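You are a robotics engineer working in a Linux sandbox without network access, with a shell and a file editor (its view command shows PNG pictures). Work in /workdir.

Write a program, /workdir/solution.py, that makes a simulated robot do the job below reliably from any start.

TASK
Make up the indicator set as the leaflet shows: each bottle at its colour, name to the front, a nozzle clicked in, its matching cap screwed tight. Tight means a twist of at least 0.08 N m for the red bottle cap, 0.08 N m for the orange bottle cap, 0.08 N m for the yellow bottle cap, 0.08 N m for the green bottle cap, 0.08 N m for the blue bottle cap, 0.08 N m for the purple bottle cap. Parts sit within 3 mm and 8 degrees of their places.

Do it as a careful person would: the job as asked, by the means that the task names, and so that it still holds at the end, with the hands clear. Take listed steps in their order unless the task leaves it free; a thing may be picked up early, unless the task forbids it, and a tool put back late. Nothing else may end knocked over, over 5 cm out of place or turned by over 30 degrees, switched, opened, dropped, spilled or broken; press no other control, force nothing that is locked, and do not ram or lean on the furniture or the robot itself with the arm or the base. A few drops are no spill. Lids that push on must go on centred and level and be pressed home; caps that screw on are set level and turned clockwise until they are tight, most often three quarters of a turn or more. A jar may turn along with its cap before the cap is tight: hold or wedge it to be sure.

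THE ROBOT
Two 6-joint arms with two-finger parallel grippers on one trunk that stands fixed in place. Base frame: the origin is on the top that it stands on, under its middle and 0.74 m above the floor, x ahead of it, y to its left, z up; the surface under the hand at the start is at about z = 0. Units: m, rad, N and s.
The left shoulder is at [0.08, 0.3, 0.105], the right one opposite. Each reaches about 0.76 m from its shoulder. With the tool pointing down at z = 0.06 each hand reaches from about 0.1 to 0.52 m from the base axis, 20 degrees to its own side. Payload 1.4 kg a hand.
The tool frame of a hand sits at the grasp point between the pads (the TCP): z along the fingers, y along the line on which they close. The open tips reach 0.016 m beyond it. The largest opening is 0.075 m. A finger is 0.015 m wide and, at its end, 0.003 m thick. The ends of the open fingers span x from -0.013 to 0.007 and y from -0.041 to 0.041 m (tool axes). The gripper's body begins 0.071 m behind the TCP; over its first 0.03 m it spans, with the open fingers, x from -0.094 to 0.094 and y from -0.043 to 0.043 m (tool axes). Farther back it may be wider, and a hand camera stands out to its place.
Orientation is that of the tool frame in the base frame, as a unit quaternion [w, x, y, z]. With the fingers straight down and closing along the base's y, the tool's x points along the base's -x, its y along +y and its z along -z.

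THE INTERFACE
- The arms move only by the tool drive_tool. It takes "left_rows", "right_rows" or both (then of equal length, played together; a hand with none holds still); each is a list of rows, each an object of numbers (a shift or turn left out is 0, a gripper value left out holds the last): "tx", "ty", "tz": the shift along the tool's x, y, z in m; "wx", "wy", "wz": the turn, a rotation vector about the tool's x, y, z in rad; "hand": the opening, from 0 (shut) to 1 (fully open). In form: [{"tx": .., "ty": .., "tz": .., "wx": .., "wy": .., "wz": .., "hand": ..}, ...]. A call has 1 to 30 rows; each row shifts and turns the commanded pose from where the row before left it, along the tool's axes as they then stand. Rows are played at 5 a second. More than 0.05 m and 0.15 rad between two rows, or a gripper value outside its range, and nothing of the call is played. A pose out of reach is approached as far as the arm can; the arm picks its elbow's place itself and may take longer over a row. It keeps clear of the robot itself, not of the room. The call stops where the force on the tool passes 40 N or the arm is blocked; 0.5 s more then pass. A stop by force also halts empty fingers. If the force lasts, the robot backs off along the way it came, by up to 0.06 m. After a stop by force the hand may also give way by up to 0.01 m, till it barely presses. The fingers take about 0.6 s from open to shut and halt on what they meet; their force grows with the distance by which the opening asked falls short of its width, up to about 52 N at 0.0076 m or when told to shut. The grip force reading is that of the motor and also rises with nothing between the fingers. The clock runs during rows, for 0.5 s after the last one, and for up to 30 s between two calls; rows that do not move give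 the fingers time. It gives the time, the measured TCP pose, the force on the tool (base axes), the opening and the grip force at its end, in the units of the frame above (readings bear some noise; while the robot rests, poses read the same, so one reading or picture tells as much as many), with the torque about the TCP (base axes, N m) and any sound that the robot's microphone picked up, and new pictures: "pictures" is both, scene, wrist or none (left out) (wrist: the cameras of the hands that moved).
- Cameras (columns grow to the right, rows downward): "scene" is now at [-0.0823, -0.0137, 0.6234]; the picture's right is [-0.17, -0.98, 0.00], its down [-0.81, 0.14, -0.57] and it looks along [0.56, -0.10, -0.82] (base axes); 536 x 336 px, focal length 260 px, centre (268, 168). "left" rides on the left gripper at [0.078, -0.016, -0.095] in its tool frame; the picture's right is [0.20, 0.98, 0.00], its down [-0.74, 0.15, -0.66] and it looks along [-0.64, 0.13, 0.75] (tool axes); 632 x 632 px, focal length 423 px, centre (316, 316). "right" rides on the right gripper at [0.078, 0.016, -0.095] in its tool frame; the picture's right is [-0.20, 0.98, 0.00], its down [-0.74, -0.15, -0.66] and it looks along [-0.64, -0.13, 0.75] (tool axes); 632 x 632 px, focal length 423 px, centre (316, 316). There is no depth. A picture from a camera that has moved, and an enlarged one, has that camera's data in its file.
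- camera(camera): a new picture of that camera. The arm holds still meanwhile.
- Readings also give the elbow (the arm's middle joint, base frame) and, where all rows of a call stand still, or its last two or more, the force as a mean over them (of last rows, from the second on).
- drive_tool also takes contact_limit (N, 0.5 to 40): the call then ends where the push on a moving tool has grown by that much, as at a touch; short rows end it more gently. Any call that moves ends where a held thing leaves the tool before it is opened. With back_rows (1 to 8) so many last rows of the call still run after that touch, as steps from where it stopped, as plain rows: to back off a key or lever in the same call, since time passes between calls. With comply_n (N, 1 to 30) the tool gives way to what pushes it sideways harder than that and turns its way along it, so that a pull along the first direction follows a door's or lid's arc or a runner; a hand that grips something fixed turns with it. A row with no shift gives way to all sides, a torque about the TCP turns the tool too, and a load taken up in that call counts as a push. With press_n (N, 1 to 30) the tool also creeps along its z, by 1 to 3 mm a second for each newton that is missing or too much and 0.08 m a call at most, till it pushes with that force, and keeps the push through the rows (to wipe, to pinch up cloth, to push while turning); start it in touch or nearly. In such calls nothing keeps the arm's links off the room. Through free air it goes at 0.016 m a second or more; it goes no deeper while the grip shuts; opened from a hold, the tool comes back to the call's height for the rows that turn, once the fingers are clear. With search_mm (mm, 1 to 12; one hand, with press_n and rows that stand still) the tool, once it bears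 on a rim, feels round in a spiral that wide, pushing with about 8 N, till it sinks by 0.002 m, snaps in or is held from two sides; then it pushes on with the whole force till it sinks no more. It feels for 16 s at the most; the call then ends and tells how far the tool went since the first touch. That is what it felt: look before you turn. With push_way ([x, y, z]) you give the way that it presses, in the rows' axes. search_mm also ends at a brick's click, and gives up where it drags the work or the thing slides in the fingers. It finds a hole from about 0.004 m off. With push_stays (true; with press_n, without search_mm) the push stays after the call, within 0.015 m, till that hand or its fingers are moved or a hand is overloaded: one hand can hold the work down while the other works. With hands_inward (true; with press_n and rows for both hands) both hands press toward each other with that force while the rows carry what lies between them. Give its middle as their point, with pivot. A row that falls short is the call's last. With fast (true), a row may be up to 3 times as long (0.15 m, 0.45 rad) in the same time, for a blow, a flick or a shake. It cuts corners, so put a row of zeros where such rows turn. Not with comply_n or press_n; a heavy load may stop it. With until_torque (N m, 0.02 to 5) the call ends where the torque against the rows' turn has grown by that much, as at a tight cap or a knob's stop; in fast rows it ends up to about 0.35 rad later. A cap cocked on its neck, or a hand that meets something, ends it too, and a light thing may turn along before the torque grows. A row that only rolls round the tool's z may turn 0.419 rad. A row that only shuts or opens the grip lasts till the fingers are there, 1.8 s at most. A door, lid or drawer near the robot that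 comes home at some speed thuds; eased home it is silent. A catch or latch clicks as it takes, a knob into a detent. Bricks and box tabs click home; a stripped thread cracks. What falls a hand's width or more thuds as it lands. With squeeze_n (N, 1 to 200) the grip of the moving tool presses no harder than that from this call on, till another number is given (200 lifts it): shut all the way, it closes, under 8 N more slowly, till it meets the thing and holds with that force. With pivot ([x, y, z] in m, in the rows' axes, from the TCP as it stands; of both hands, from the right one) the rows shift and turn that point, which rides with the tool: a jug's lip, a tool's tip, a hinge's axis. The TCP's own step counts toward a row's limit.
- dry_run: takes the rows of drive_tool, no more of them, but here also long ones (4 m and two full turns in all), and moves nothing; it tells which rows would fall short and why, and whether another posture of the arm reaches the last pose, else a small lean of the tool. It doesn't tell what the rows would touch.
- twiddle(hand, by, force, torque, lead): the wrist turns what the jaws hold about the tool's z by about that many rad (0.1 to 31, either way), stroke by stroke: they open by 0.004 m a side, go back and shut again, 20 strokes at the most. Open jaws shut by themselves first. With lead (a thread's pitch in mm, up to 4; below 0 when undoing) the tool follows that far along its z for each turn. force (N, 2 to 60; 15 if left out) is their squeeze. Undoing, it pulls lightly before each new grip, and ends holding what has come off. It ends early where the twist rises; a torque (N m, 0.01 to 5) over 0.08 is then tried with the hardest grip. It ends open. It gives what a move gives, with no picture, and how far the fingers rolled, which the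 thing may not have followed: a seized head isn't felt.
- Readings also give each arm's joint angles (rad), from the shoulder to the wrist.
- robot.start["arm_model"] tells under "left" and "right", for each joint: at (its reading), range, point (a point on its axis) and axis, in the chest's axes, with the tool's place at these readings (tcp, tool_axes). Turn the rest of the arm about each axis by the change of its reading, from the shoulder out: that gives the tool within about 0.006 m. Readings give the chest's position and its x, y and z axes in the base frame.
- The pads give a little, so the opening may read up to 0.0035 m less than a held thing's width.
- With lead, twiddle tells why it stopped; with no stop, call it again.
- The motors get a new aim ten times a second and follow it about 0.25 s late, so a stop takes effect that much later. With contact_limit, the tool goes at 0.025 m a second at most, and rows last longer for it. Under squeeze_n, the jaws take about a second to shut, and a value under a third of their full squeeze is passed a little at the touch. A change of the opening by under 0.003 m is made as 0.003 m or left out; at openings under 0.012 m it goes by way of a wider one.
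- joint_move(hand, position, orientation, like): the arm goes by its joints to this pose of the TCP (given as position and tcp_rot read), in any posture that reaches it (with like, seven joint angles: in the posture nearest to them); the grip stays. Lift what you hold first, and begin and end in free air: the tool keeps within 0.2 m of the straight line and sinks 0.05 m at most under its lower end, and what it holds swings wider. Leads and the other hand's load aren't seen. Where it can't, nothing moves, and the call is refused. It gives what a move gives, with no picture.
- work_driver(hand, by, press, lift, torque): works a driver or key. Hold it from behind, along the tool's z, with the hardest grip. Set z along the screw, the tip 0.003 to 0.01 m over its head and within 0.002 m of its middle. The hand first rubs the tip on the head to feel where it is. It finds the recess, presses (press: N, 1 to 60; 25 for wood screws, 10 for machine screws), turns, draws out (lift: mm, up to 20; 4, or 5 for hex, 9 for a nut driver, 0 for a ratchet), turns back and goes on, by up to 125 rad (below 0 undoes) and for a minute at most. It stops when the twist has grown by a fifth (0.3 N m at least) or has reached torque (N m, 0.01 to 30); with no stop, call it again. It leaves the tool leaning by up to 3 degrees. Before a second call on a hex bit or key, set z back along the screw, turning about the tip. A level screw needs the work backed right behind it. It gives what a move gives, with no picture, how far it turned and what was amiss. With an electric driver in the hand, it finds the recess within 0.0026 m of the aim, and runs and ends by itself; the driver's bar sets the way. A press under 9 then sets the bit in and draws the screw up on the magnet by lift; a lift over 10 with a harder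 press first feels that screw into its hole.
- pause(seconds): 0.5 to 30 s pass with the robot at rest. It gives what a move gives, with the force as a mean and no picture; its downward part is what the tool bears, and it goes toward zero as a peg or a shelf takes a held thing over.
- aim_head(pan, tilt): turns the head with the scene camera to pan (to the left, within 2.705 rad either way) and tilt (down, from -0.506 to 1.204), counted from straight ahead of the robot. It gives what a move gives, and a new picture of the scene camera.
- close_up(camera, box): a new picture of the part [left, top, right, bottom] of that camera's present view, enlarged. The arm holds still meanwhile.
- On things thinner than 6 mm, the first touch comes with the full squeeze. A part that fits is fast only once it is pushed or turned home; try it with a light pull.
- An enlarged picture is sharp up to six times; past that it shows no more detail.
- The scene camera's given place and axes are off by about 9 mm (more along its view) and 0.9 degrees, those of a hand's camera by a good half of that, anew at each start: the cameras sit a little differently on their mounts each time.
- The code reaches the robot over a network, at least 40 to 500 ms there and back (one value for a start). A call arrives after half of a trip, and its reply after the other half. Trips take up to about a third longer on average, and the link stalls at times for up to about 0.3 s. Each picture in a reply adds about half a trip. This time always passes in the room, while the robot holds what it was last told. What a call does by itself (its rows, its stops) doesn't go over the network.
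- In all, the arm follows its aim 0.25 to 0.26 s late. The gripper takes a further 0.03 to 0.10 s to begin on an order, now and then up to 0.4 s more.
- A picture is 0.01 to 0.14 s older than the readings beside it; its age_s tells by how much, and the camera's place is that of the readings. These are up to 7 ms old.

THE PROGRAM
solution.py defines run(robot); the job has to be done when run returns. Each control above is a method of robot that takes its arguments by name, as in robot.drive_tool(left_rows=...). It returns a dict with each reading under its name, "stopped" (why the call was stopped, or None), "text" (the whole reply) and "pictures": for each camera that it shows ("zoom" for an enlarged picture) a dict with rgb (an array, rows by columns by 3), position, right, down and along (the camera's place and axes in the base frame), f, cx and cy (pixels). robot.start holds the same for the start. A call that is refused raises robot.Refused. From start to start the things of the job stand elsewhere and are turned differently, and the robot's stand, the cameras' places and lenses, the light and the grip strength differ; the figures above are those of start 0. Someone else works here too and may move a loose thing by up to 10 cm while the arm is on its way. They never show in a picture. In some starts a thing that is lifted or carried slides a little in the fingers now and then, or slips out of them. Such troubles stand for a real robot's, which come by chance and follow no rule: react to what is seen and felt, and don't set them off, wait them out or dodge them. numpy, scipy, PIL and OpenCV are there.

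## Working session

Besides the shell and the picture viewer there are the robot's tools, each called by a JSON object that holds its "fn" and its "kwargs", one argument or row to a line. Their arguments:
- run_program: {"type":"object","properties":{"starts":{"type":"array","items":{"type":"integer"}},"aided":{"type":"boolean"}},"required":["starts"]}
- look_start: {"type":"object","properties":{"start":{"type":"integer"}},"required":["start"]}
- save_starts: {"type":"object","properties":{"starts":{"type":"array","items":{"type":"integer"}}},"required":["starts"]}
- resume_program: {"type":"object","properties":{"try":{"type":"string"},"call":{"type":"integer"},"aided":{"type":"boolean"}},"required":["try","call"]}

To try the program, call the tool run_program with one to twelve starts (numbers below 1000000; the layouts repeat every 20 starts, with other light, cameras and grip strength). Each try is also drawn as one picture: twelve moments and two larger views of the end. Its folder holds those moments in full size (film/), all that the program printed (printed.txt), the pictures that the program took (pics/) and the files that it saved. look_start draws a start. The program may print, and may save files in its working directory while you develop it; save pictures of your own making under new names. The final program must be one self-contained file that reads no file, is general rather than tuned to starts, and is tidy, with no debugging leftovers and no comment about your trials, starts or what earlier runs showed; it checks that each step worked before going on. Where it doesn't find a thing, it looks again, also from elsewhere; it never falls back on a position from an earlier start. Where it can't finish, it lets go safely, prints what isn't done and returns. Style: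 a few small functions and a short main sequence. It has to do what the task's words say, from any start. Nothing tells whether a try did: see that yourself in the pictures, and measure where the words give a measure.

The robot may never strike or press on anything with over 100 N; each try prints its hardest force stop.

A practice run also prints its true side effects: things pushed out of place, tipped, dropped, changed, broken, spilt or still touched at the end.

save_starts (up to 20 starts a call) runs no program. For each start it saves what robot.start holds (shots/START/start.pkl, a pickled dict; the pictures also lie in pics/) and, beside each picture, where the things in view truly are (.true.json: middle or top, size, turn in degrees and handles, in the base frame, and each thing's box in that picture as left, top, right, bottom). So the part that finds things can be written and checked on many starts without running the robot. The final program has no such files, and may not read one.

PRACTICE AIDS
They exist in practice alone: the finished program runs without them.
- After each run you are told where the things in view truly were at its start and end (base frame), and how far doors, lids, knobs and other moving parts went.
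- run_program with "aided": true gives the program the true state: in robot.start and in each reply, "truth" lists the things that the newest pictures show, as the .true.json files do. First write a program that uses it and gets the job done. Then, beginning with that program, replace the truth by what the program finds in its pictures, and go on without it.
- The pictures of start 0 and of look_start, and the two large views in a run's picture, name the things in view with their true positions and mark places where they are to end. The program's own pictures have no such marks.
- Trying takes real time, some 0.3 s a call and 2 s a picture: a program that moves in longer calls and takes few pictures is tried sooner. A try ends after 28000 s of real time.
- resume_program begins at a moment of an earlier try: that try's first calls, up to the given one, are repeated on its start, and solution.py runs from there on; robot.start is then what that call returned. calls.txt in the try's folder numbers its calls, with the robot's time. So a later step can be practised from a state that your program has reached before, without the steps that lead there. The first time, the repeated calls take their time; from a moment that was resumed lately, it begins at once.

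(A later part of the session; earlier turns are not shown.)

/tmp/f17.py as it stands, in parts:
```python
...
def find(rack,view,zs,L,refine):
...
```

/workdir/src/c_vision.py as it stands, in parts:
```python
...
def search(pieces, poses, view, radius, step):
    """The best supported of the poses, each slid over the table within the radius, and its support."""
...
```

```bash
cd /workdir && grep -B2 -A1 "'press_n': 5}" runs/0[2-4]*/log.txt | grep -E "TOUCH|force on the tool|press_n': 5}" | sed -E 's/runs\///; s/\/log.txt.\[ */ /; s/ +[0-9.]+ +[0-9]+\] +call drive_tool//; s/stop: stopped in//' | cut -c1-175 | head -50; python3 - <<'E'
import re,glob,numpy as np
E=[]
for f in glob.glob('/workdir/runs/04[59]_*/log.txt'):
    L=open(f).read().split('\n')
    for a,b in zip(L,L[1:]):
        m=re.search(r'stroke \d+ \(np.int64\((\d+)\)',a); k=re.search(r'settle \d+ \[(\S+) (\S+) (\S+) \|',b)
        if m and k and int(m[1])>15: E.append([float(x) for x in k.groups()])
E=np.array(E); print(len(E)); print(np.percentile(E,[1,10,50,90,99],axis=0).round(1)); print(np.percentile(np.linalg.norm(E[:,:2],axis=1),[50,90,99,100]))
H=[]
for f in glob.glob('/workdir/runs/04[59]_*/log.txt'):
    L=open(f).read(); L=L[L.find('screw_cap 0'):]
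    for m in re.finditer(r'hold \[([^\]]*)\] foot \[(\S+) (\S+) (\S+) \|[^\n]*score (\S+)[^\n]*\n[^\n]*feel_in',L):
        H.append([float(m[1].split()[4]),float(m[4]),float(m[5])])
H=np.array(H); print(len(H)); print(np.percentile(H,[0,2,10,50,90,98,100],axis=0).round(1)); print(H[abs(H[:,0])>3.5])
E
```

```text
023_start27 494 right {'contact_limit': 5} tool (286.1,69.5,104.7 h-1 l127.4) w23.8 F [0.6, 0.1, -0.4] g 26.7  row 8 (right hand): the force on the tool changed by as much as 
023_start27 495 right {'search_mm': 4, 'press_n': 5} tool (290.1,71.2,105.1 h-7 l123.1) w23.8 F [-3.5, 1.6, 6.3] g 27.4 stop:  {'the right tool went since the first touch': [0
023_start27 507 right {'contact_limit': 5} tool (285.9,70.7,113.9 h-1 l126.6) w23.8 F [-0.3, -1.3, 0.5] g 27.2  row 6 (right hand): the force on the tool changed by as much as
023_start27 508 right {'search_mm': 4, 'press_n': 5} tool (285.4,68.8,110.9 h-7 l122.2) w23.8 F [0.1, 0.6, 6.0] g 26.4 stop:  {'the right tool went since the first touch': [-0
023_start27 514 right {'contact_limit': 5} tool (283.3,70.6,96.6 h0 l129.9) w23.8 F [-0.3, -0.9, 0.1] g 27.2  row 5 (right hand): the force on the tool changed by as much as  
023_start27 515 right {'search_mm': 4, 'press_n': 5} tool (283.0,69.5,94.5 h-0 l124.7) w23.8 F [0.0, 0.4, 5.1] g 27.0 stop:  {'the right tool went since the first touch': [0.0
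023_start27 698 right {'contact_limit': 5} tool (287.9,-45.7,102.7 h-150 l169.0) w23.8 F [0.0, -0.2, 0.3] g 30.8  row 6 (right hand): the force on the tool changed by as much 
023_start27 699 right {'search_mm': 4, 'press_n': 5} tool (287.2,-47.5,96.8 h-150 l168.4) w23.8 F [1.1, 1.5, 0.7] g 30.5  row 2 (right hand): it sank and bears again, or is he
023_start27 1014 right {'contact_limit': 5} tool (285.3,-103.3,107.4 h-180 l170.4) w24.2 F [-1.9, -1.5, -1.1] g 31.2  row 4 (right hand): the force on the tool changed by as m
023_start27 1015 right {'search_mm': 4, 'press_n': 5} tool (286.3,-103.3,101.9 h180 l169.9) w24.2 F [-1.7, -0.8, 6.1] g 31.7 stop:  {'the right tool went since the first touch
026_start44 502 right {'contact_limit': 5} tool (303.6,3.7,115.5 h-119 l170.6) w23.6 F [1.1, -0.3, 0.9] g 28.5  row 4 (right hand): the force on the tool changed by as much as
026_start44 503 right {'search_mm': 4, 'press_n': 5} tool (303.3,6.7,106.8 h-120 l169.6) w23.6 F [0.3, 0.5, 1.2] g 27.6  row 2 (right hand): it sank and bears again, or is hel
026_start44 700 right {'contact_limit': 5} tool (301.8,-168.5,115.0 h-164 l178.1) w23.6 F [-0.1, 0.1, 0.3] g 27.6  row 4 (right hand): the force on the tool changed by as much
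026_start44 701 right {'search_mm': 4, 'press_n': 5} tool (301.8,-168.0,114.0 h-164 l178.2) w23.6 F [-1.1, -0.1, 5.8] g 28.1 stop:  {'the right tool went since the first touch
026_start44 763 right {'contact_limit': 5} tool (306.2,-224.8,105.3 h-164 l178.5) w24.0 F [0.6, 0.4, -0.5] g 27.7  row 5 (right hand): the force on the tool changed by as much
026_start44 764 right {'search_mm': 4, 'press_n': 5} tool (306.5,-223.8,98.4 h-165 l179.1) w24.0 F [-0.2, -1.0, 5.5] g 27.6 stop:  {'the right tool went since the first touch'
026_start50 559 right {'contact_limit': 5} tool (227.9,-27.2,105.1 h-149 l171.2) w23.9 F [-0.4, -0.6, 0.9] g 27.8  row 5 (right hand): the force on the tool changed by as much
026_start50 560 right {'search_mm': 4, 'press_n': 5} tool (228.0,-26.9,104.5 h-148 l170.1) w23.9 F [-0.5, 0.1, 4.9] g 27.9 stop:  {'the right tool went since the first touch':
029_start63 561 right {'contact_limit': 5} tool (281.7,47.2,106.1 h-90 l170.0) w23.8 F [-0.2, -1.3, 0.3] g 28.8  row 5 (right hand): the force on the tool changed by as much a
029_start63 562 right {'search_mm': 4, 'press_n': 5} tool (282.2,48.4,104.7 h-91 l168.7) w23.8 F [-1.4, -1.1, 4.7] g 28.6 stop:  {'the right tool went since the first touch': 
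029_start66 465 right {'contact_limit': 5} tool (278.3,28.2,106.7 h-120 l169.7) w23.7 F [-1.1, -1.7, -1.3] g 28.4  row 6 (right hand): the force on the tool changed by as much
029_start66 466 right {'search_mm': 4, 'press_n': 5} tool (280.2,29.6,105.3 h-119 l167.9) w23.7 F [-0.2, 0.4, 5.1] g 28.5 stop:  {'the right tool went since the first touch': 
029_start66 476 right {'contact_limit': 5} tool (282.0,26.4,103.5 h120 l169.9) w23.7 F [-0.8, 0.2, 0.4] g 28.1  row 4 (right hand): the force on the tool changed by as much as
029_start66 477 right {'search_mm': 7, 'press_n': 5} tool (279.1,24.3,99.5 h120 l168.4) w23.7 F [1.4, -0.1, 4.8] g 28.3 stop:  {'the right tool went since the first touch': [-
029_start71 374 right {'contact_limit': 5} tool (227.8,127.4,105.2 h-105 l160.5) w24.2 F [-0.1, 1.4, 0.8] g 28.6  row 5 (right hand): the force on the tool changed by as much 
029_start71 375 right {'search_mm': 4, 'press_n': 5} tool (227.1,128.5,104.1 h-104 l157.1) w24.2 F [-1.1, -3.0, 4.2] g 28.5 stop:  {'the right tool went since the first touch'
029_start71 555 right {'contact_limit': 5} tool (227.5,13.7,104.6 h-120 l169.9) w24.2 F [0.4, 0.3, 1.2] g 25.8  row 5 (right hand): the force on the tool changed by as much as
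029_start71 556 right {'search_mm': 4, 'press_n': 5} tool (226.8,13.1,97.1 h-121 l169.1) w24.2 F [-0.6, -2.3, 6.1] g 25.1 stop:  {'the right tool went since the first touch': 
029_start71 668 right {'contact_limit': 5} tool (230.6,-100.1,106.1 h-165 l178.8) w24.2 F [0.6, -0.1, 1.0] g 27.4  row 6 (right hand): the force on the tool changed by as much
029_start71 669 right {'search_mm': 4, 'press_n': 5} tool (232.0,-100.1,99.3 h-165 l178.8) w24.2 F [-0.3, -0.3, 5.3] g 27.5 stop:  {'the right tool went since the first touch'
031_start80 648 right {'contact_limit': 5} tool (223.0,-251.3,105.8 h-165 l178.4) w23.5 F [-0.7, 0.1, 0.6] g 28.8  row 7 (right hand): the force on the tool changed by as much
031_start80 649 right {'search_mm': 4, 'press_n': 5} tool (224.1,-251.1,100.0 h-165 l178.7) w23.5 F [-0.1, 0.2, -0.4] g 28.9  row 2 (right hand): it sank and bears again, or i
031_start80 801 right {'contact_limit': 5} tool (223.7,-193.8,107.0 h-151 l177.5) w24.1 F [-0.9, 0.1, 0.6] g 30.8  row 4 (right hand): the force on the tool changed by as much
031_start80 802 right {'search_mm': 4, 'press_n': 5} tool (224.6,-193.7,106.7 h-151 l177.4) w24.1 F [0.7, 0.9, 6.3] g 31.0 stop:  {'the right tool went since the first touch':
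031_start83 577 right {'contact_limit': 5} tool (283.1,-137.1,100.3 h-165 l178.6) w23.7 F [0.6, -0.5, 1.3] g 28.4  row 7 (right hand): the force on the tool changed by as much
031_start83 578 right {'search_mm': 4, 'press_n': 5} tool (282.5,-137.5,98.6 h-164 l178.1) w23.7 F [-1.3, 0.2, 5.3] g 27.8 stop:  {'the right tool went since the first touch':
031_start88 399 right {'contact_limit': 5} tool (278.7,77.4,114.2 h-120 l164.6) w23.8 F [1.1, 0.2, 0.3] g 26.1  row 9 (right hand): the force on the tool changed by as much as
031_start88 400 right {'search_mm': 4, 'press_n': 5} tool (280.5,78.4,98.3 h-119 l162.8) w23.8 F [0.3, 0.0, 1.0] g 25.5  row 2 (right hand): it sank and bears again, or is hel
031_start88 451 right {'contact_limit': 5} tool (278.5,18.3,106.1 h135 l177.5) w24.1 F [-1.2, -0.5, -0.1] g 27.3  row 6 (right hand): the force on the tool changed by as much 
031_start88 452 right {'search_mm': 4, 'press_n': 5} tool (278.8,19.6,98.2 h136 l175.4) w23.8 F [-1.0, 0.2, 5.8] g 27.0 stop:  {'the right tool went since the first touch': [-
031_start90 511 right {'contact_limit': 5} tool (222.7,42.1,105.7 h-135 l170.8) w23.8 F [-1.6, -0.2, 0.3] g 27.7  row 5 (right hand): the force on the tool changed by as much 
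031_start90 512 right {'search_mm': 4, 'press_n': 5} tool (222.1,42.5,104.7 h-135 l168.8) w23.8 F [-0.7, -2.4, 5.3] g 28.0 stop:  {'the right tool went since the first touch':
031_start90 711 right {'contact_limit': 5} tool (221.6,-131.7,103.3 h-166 l176.5) w24.1 F [-0.6, -0.2, -1.0] g 27.4  row 5 (right hand): the force on the tool changed by as mu
031_start90 712 right {'search_mm': 4, 'press_n': 5} tool (223.3,-131.3,98.8 h-165 l176.7) w24.1 F [0.8, -0.2, 6.0] g 27.0 stop:  {'the right tool went since the first touch':
031_start96 692 right {'contact_limit': 5} tool (174.2,-24.8,114.4 h180 l179.8) w23.6 F [-0.8, 0.1, -0.5] g 27.0  row 10 (right hand): the force on the tool changed by as much
031_start96 693 right {'search_mm': 4, 'press_n': 5} tool (174.3,-24.9,113.5 h180 l178.6) w23.6 F [0.1, -1.1, 5.8] g 27.0 stop:  {'the right tool went since the first touch': 
045_start120 513 right {'contact_limit': 5} tool (232.2,-70.3,107.3 h-165 l179.0) w23.8 F [1.0, 0.4, 1.0] g 30.6  row 4 (right hand): the force on the tool changed by as much 
045_start120 514 right {'search_mm': 4, 'press_n': 5} tool (230.4,-71.4,101.2 h-165 l178.6) w23.8 F [-0.6, 0.0, 0.0] g 30.1  row 2 (right hand): it sank and bears again, or is
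045_start120 660 right {'contact_limit': 5} tool (233.5,-241.8,116.0 h-165 l179.5) w23.5 F [-0.2, 0.8, -0.6] g 30.3  row 3 (right hand): the force on the tool changed by as mu
045_start120 661 right {'search_mm': 4, 'press_n': 5} tool (235.2,-241.6,114.9 h-164 l179.7) w23.5 F [0.8, 0.0, 6.6] g 30.7 stop:  {'the right tool went since the first touch'
425
[[-2.2 -3.6 -7.3]
 [-0.8 -2.2 -5.6]
 [ 1.3 -0.7 -3.2]
 [ 3.   0.6 -1. ]
 [ 4.   1.5  0.2]]
[1.94164878 3.40088216 4.23593998 4.8846699 ]
148
[[-5.9 -2.7  0.2]
 [-5.6 -1.4  0.5]
 [-4.4 -0.8  0.7]
 [-2.  -0.1  1. ]
 [-0.6  0.4  1. ]
 [ 0.   0.9  1. ]
 [ 1.5  2.6  1. ]]
[[-5.2   0.    1.  ]
 [-5.7   0.6   0.91]
 [-4.4  -0.1   0.86]
 [-4.1   0.1   0.95]
 [-5.2   2.4   0.76]
 [-5.5  -0.3   0.71]
 [-5.4   0.    0.83]
 [-5.7   2.6   0.95]
 [-4.3   0.1   0.79]
 [-5.9   0.    0.74]
 [-4.7  -0.1   1.  ]
 [-4.    0.    1.  ]
 [-4.3   0.4   0.9 ]
 [-4.7   0.1   1.  ]
 [-5.1  -0.2   1.  ]
 [-4.5  -2.7   1.  ]
 [-5.1  -0.1   0.96]
 [-5.4   0.2   1.  ]
 [-5.6  -0.4   0.86]
 [-5.    1.2   0.95]
 [-3.7   0.3   0.95]]
```

```bash
cd /workdir; wc -l src/*.py; cat src/i_steps.py src/z_main.py
```

```text
  127 src/a_geo.py
   76 src/b_shapes.py
  257 src/c_vision.py
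   62 src/d_room.py
  260 src/e_arm.py
  345 src/f_bench.py
  143 src/g_look.py
  378 src/h_carry.py
  217 src/i_steps.py
   13 src/z_main.py
 1878 total


# ---------------------------------------------------------------- the leaflet's steps

# How far above its final place a part meets the rim that it has to enter, and below what height it is surely in.
ENTRY = {"bottle": RACK_TOP - SOCKET_FLOOR, "nozzle": STEM, "cap": 0.012}
INSIDE = {"bottle": 0.005, "nozzle": -STEM, "cap": 0.0095}
SEATING_FORCE = {"bottle": 8, "nozzle": 25, "cap": 5}
TWIST, TURN_STEP = 0.2, 7.5 * DEG  # N m on a cap, well over what makes it tight; its turn from row to row


def rise_of(bench, part, view):
    """How far above its place the view shows a part: infinite if it is askew or not there, None if hidden."""
    view, pieces = bench.view_of(part, part.pose, view), part.pieces(True)
    T, _ = search(pieces, shift(z=np.arange(0, 11, 2) * MM) @ part.pose, view, 0, 2 * MM)
    found = fit(pieces, T, [view], spread([0.8, 0.8, 3], [3, 3, 3]), 3 * MM)
    if found.shown > 0.4:
        return (at(found.pose) - at(part.pose))[2] if found.score > 0.45 and lean(found.pose) < 8 * DEG else np.inf


def feel_in(bench, arm, goal, reach):
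    """Lower the held part to its place, feeling this far (mm) round for the way in. Whether it has gone in."""
    def is_home():
        return part.kind == "nozzle" and bench.has_clicked(goal)

    part = arm.load
    short = 0.6 * MM * (part.kind == "nozzle")  # as it is pushed, it moves a little along the tool's x
    lower(arm, shift(*-short * arm.tool[:3, 0]) @ goal, ENTRY[part.kind] + 0.005, 0.0009)
    touched = part.pose[2, 3] - goal[2, 3]
    if not is_home() and touched > INSIDE[part.kind]:
        arm.rest(2, search_mm=reach, **arm.pressing(SEATING_FORCE[part.kind]))
    return is_home() or -0.008 < part.pose[2, 3] - goal[2, 3] < max(INSIDE[part.kind], touched - 0.003)


def set_in(bench, part, goal):
    """Fetch a part and set it into or onto its place. Gives the arm that has done it."""
    arm = fetch(bench, part, goal)
    for reach in (4, 7, 7):
        _, goal = bring(arm, goal)
        if not holds(arm, part.kind):
            raise Failure(f"the {part} has slid in the fingers")
        if feel_in(bench, arm, goal, reach):
            release(arm)
            part.pose, part.placed = goal, True
            return arm
        arm.slide(UP @ goal @ inv(arm.hold), 0.04)
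    raise Failure(f"the {part} does not go into its place")


def take_hold(arm, part, tool, least):
    """Grip a part at its place in the set, where it is at least this wide."""
    arm.travel(arm.joints_for(UP @ tool), WIDTH[part.kind] + SPARE)
    arm.look()
    close_in(arm, part, tool)
    if not least < arm.opening < WIDTH[part.kind] + 0.003:
        part.lose()
        raise Failure(f"the {part} is not in its place")


def rack_bottle(bench, i):
    bottle = bench.bottles[i]
    arm = set_in(bench, bottle, bench.place("bottle", i))
    bottle.done = (rise_of(bench, bottle, arm.look()) or 0) < 0.006
    if not bottle.done:
        bottle.lose()
        raise Failure(f"the {bottle} does not stand in its socket")


def share_out_nozzles(bench):
    """Give each open bottle a nozzle, so that as many as can be go straight from their places."""
    def cost(nozzle, goal):
        if nozzle.pose is None:
            return 20
        return min(plan_carry(bench, nozzle, goal, False).cost, 6) - 9 * (apart(nozzle.pose, goal) < 0.015)

    wanted = [i for i, nozzle in enumerate(bench.nozzles) if not nozzle.placed]
    loose = [bench.nozzles[i] for i in wanted]
    costs = [[cost(nozzle, bench.place("nozzle", i)) - 0.1 * i * nozzle.tries for nozzle in loose] for i in wanted]
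    for i, k in zip(wanted, linear_sum_assignment(costs)[1]):
        bench.nozzles[i] = loose[k]


def press_home(bench, nozzle):
    """Push on a nozzle that is in its neck but has not clicked. Fingers round its spout keep clear of the rim."""
    offers = [(arm, *best_tools(arm, nozzle, nozzle.pose[None], grips("nozzle", 20))) for arm in bench.arms]
    arm, costs, tools = min(offers, key=lambda offer: offer[1].min())
    if np.isinf(costs.min()):
        raise NoWay("there is no room to push the nozzle home")
    take_hold(arm, nozzle, shift(z=0.015) @ tools[0, costs.argmin()], 0.002)
    for force in (20, 25, 30):
        if not bench.has_clicked(nozzle.pose):
            arm.rest(8, squeeze_n=10, **arm.pressing(force))
    release(arm)


def fit_nozzle(bench, i):
    goal = bench.place("nozzle", i)
    if not bench.nozzles[i].placed:
        survey(bench)
        share_out_nozzles(bench)
    nozzle = bench.nozzles[i]
    if not bench.has_clicked(goal) and (nozzle.pose is None or apart(nozzle.pose, goal) > 0.015):
        set_in(bench, nozzle, goal)
    nozzle.pose, nozzle.placed = goal, True
    if not bench.has_clicked(goal):
        press_home(bench, nozzle)
    nozzle.done = bench.has_clicked(goal)
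    if not nozzle.done:
        nozzle.lose()
        raise Failure("the nozzle has not clicked in")


def longest_stroke(bench, cap, way):
    """The arm that can turn a cap the farthest in one grip (way 1 is clockwise), and that stroke's tool poses."""
    offers, opening = [], WIDTH["cap"] + SPARE
    for arm, grip in itertools.product(bench.arms, grips("cap", 20)):
        obstacles = bench.obstacles(arm, cap)
        tools = shift(z=2 * MM) @ cap.pose @ turn(2, -way * np.arange(96) * TURN_STEP) @ grip
        costs = arm.effort(tools, opening, obstacles, 0.003)
        costs[joint_room(arm.joints_for(tools)) < 0.1] = np.inf
        for start in np.flatnonzero(np.isfinite(arm.effort(UP @ tools[:48], opening, obstacles, 0.008))):
            run = list(itertools.takewhile(np.isfinite, costs[start:start + 31]))
            if len(run) > 5:
                gain = len(run) - 6 * np.mean(run) - 3 * apart(arm.tool, cap.pose)
                offers.append((gain, arm, tools[start:start + len(run)]))
    if not offers:
        raise NoWay(f"there is no room to turn the {cap}")
    return max(offers, key=lambda offer: offer[0])[1:]


def stroke(arm, tools):
    """Turn the gripped cap along the tool poses until it resists. Gives the pose reached, and whether it resists."""
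    level = shift(z=arm.tool[2, 3] - tools[0, 2, 3])
    reply = arm.drive([arm.reading_for(level @ T) for T in tools[1:]], until_torque=TWIST, **arm.pressing(3))
    reached = np.linalg.norm(tools[:, :3, :3] - arm.tool[:3, :3], axis=(1, 2)).argmin()
    return reached, "torque" in (reply["stopped"] or "")


def turn_cap(bench, cap, angle):
    """Turn a cap clockwise, stroke by stroke, by the angle or until it also resists a fresh grip.
    Gives whether it has resisted, and the view of it afterwards."""
    arm, tools = longest_stroke(bench, cap, np.sign(angle))
    take_hold(arm, cap, tools[0], WIDTH["cap"] - 0.004)
    left, resisted = abs(angle), False
    while True:
        reached, resists = stroke(arm, tools)
        left -= max(reached, 4) * TURN_STEP
        cap.turned += np.sign(angle) * reached * TURN_STEP
        arm.rest(opening=WIDTH["cap"] + SPARE)
        arm.drive([arm.reading_for(T) for T in tools[reached::-1][:30]])
        tight = resisted and resists and reached <= 3
        if tight or left < 0:
            arm.slide(UP @ tools[0], 0.08)
            return tight, arm.look()
        resisted = resists
        arm.settle(tools[0], 0.001)
        arm.rest(opening=0, squeeze_n=SQUEEZE["cap"])


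def screw_cap(bench, i):
    cap = bench.caps[i]
    if not cap.placed:
        set_in(bench, cap, bench.place("cap", i))
        cap.turned = 0
    tight, view = turn_cap(bench, cap, 8 * np.pi)
    cap.done = tight and (cap.turned > 3 * np.pi or (rise_of(bench, cap, view) or np.inf) < 0.002)
    if not cap.done and cap.tries % 2:  # it is cocked: undo it, to set it on afresh
        turn_cap(bench, cap, -min(cap.turned, 4 * np.pi) - np.pi / 2)
        cap.lose()
    if not cap.done:
        raise Failure(f"the {cap} has not screwed down")


def check_bottles(bench):
    """Look the rack over from the head. A bottle that is missing, or faces the wrong way, is to be done again."""
    view = zoom_on(bench, apply(bench.rack.pose, box([-50, 30], [-190, 190], [0, 120])))
    rack = bench.rack.pose
    found = fit(bench.rack.pieces(), rack, [bench.view_of(bench.rack, rack, view)], spread_in(view.pose, rack, 3, 0.3))
    view.pose = rack @ inv(found.pose) @ view.pose
    for bottle, nozzle in zip(bench.bottles, bench.nozzles):
        if not bottle.done or nozzle.placed:
            continue
        if rise_of(bench, bottle, view) == np.inf and not wears(view, bottle.pose, bottle.colour):
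            bottle.lose()
        elif read_faces(bench.view_of(bottle, bottle.pose, view), bottle.pose)[0] < -0.5:
            bottle.placed = bottle.done = False
            bottle.weigh_faces([-3, 0, 0, 0])


def work_through(bench, step, parts, bases):
    """Do a step at each colour whose base is ready, trying again where it fails."""
    for _ in range(5):
        wanted = [i for i in range(6) if bases[i].done and not parts[i].done]
        for i in wanted:
            try:
                step(bench, i)
            except Failure as failure:
                print(f"Trouble at {COLOURS[i]}: {failure}.")
                parts[i].tries += 1
                for arm in bench.arms:
                    arm.shunned += [arm.q] * bool(arm.tool[2, 3] < 0.17)
                recover(bench)
        if wanted and not all(nozzle.placed for nozzle in bench.nozzles):
            with suppress(Failure):
                check_bottles(bench)


def finish(bench):
    """Get the hands empty and clear, and tell what is not done."""
    for arm in bench.arms:
        with suppress(Failure):
            if arm.load:
                let_go(arm)
            arm.park()
    undone = [f"{colour} {part.kind}" for parts in (bench.bottles, bench.nozzles, bench.caps)
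              for colour, part in zip(COLOURS, parts) if not part.done]
    print("Not done: " + ", ".join(undone) + "." if undone else "The indicator set is made up.")


def run(robot):
    bench = Bench(robot)
    try:
        get_ready(bench)
        for _ in range(2):
            work_through(bench, rack_bottle, bench.bottles, [bench.rack] * 6)
            work_through(bench, fit_nozzle, bench.nozzles, bench.bottles)
            work_through(bench, screw_cap, bench.caps, bench.nozzles)
    except Failure as failure:
        print(f"Cannot go on: {failure}.")
    finish(bench)
```

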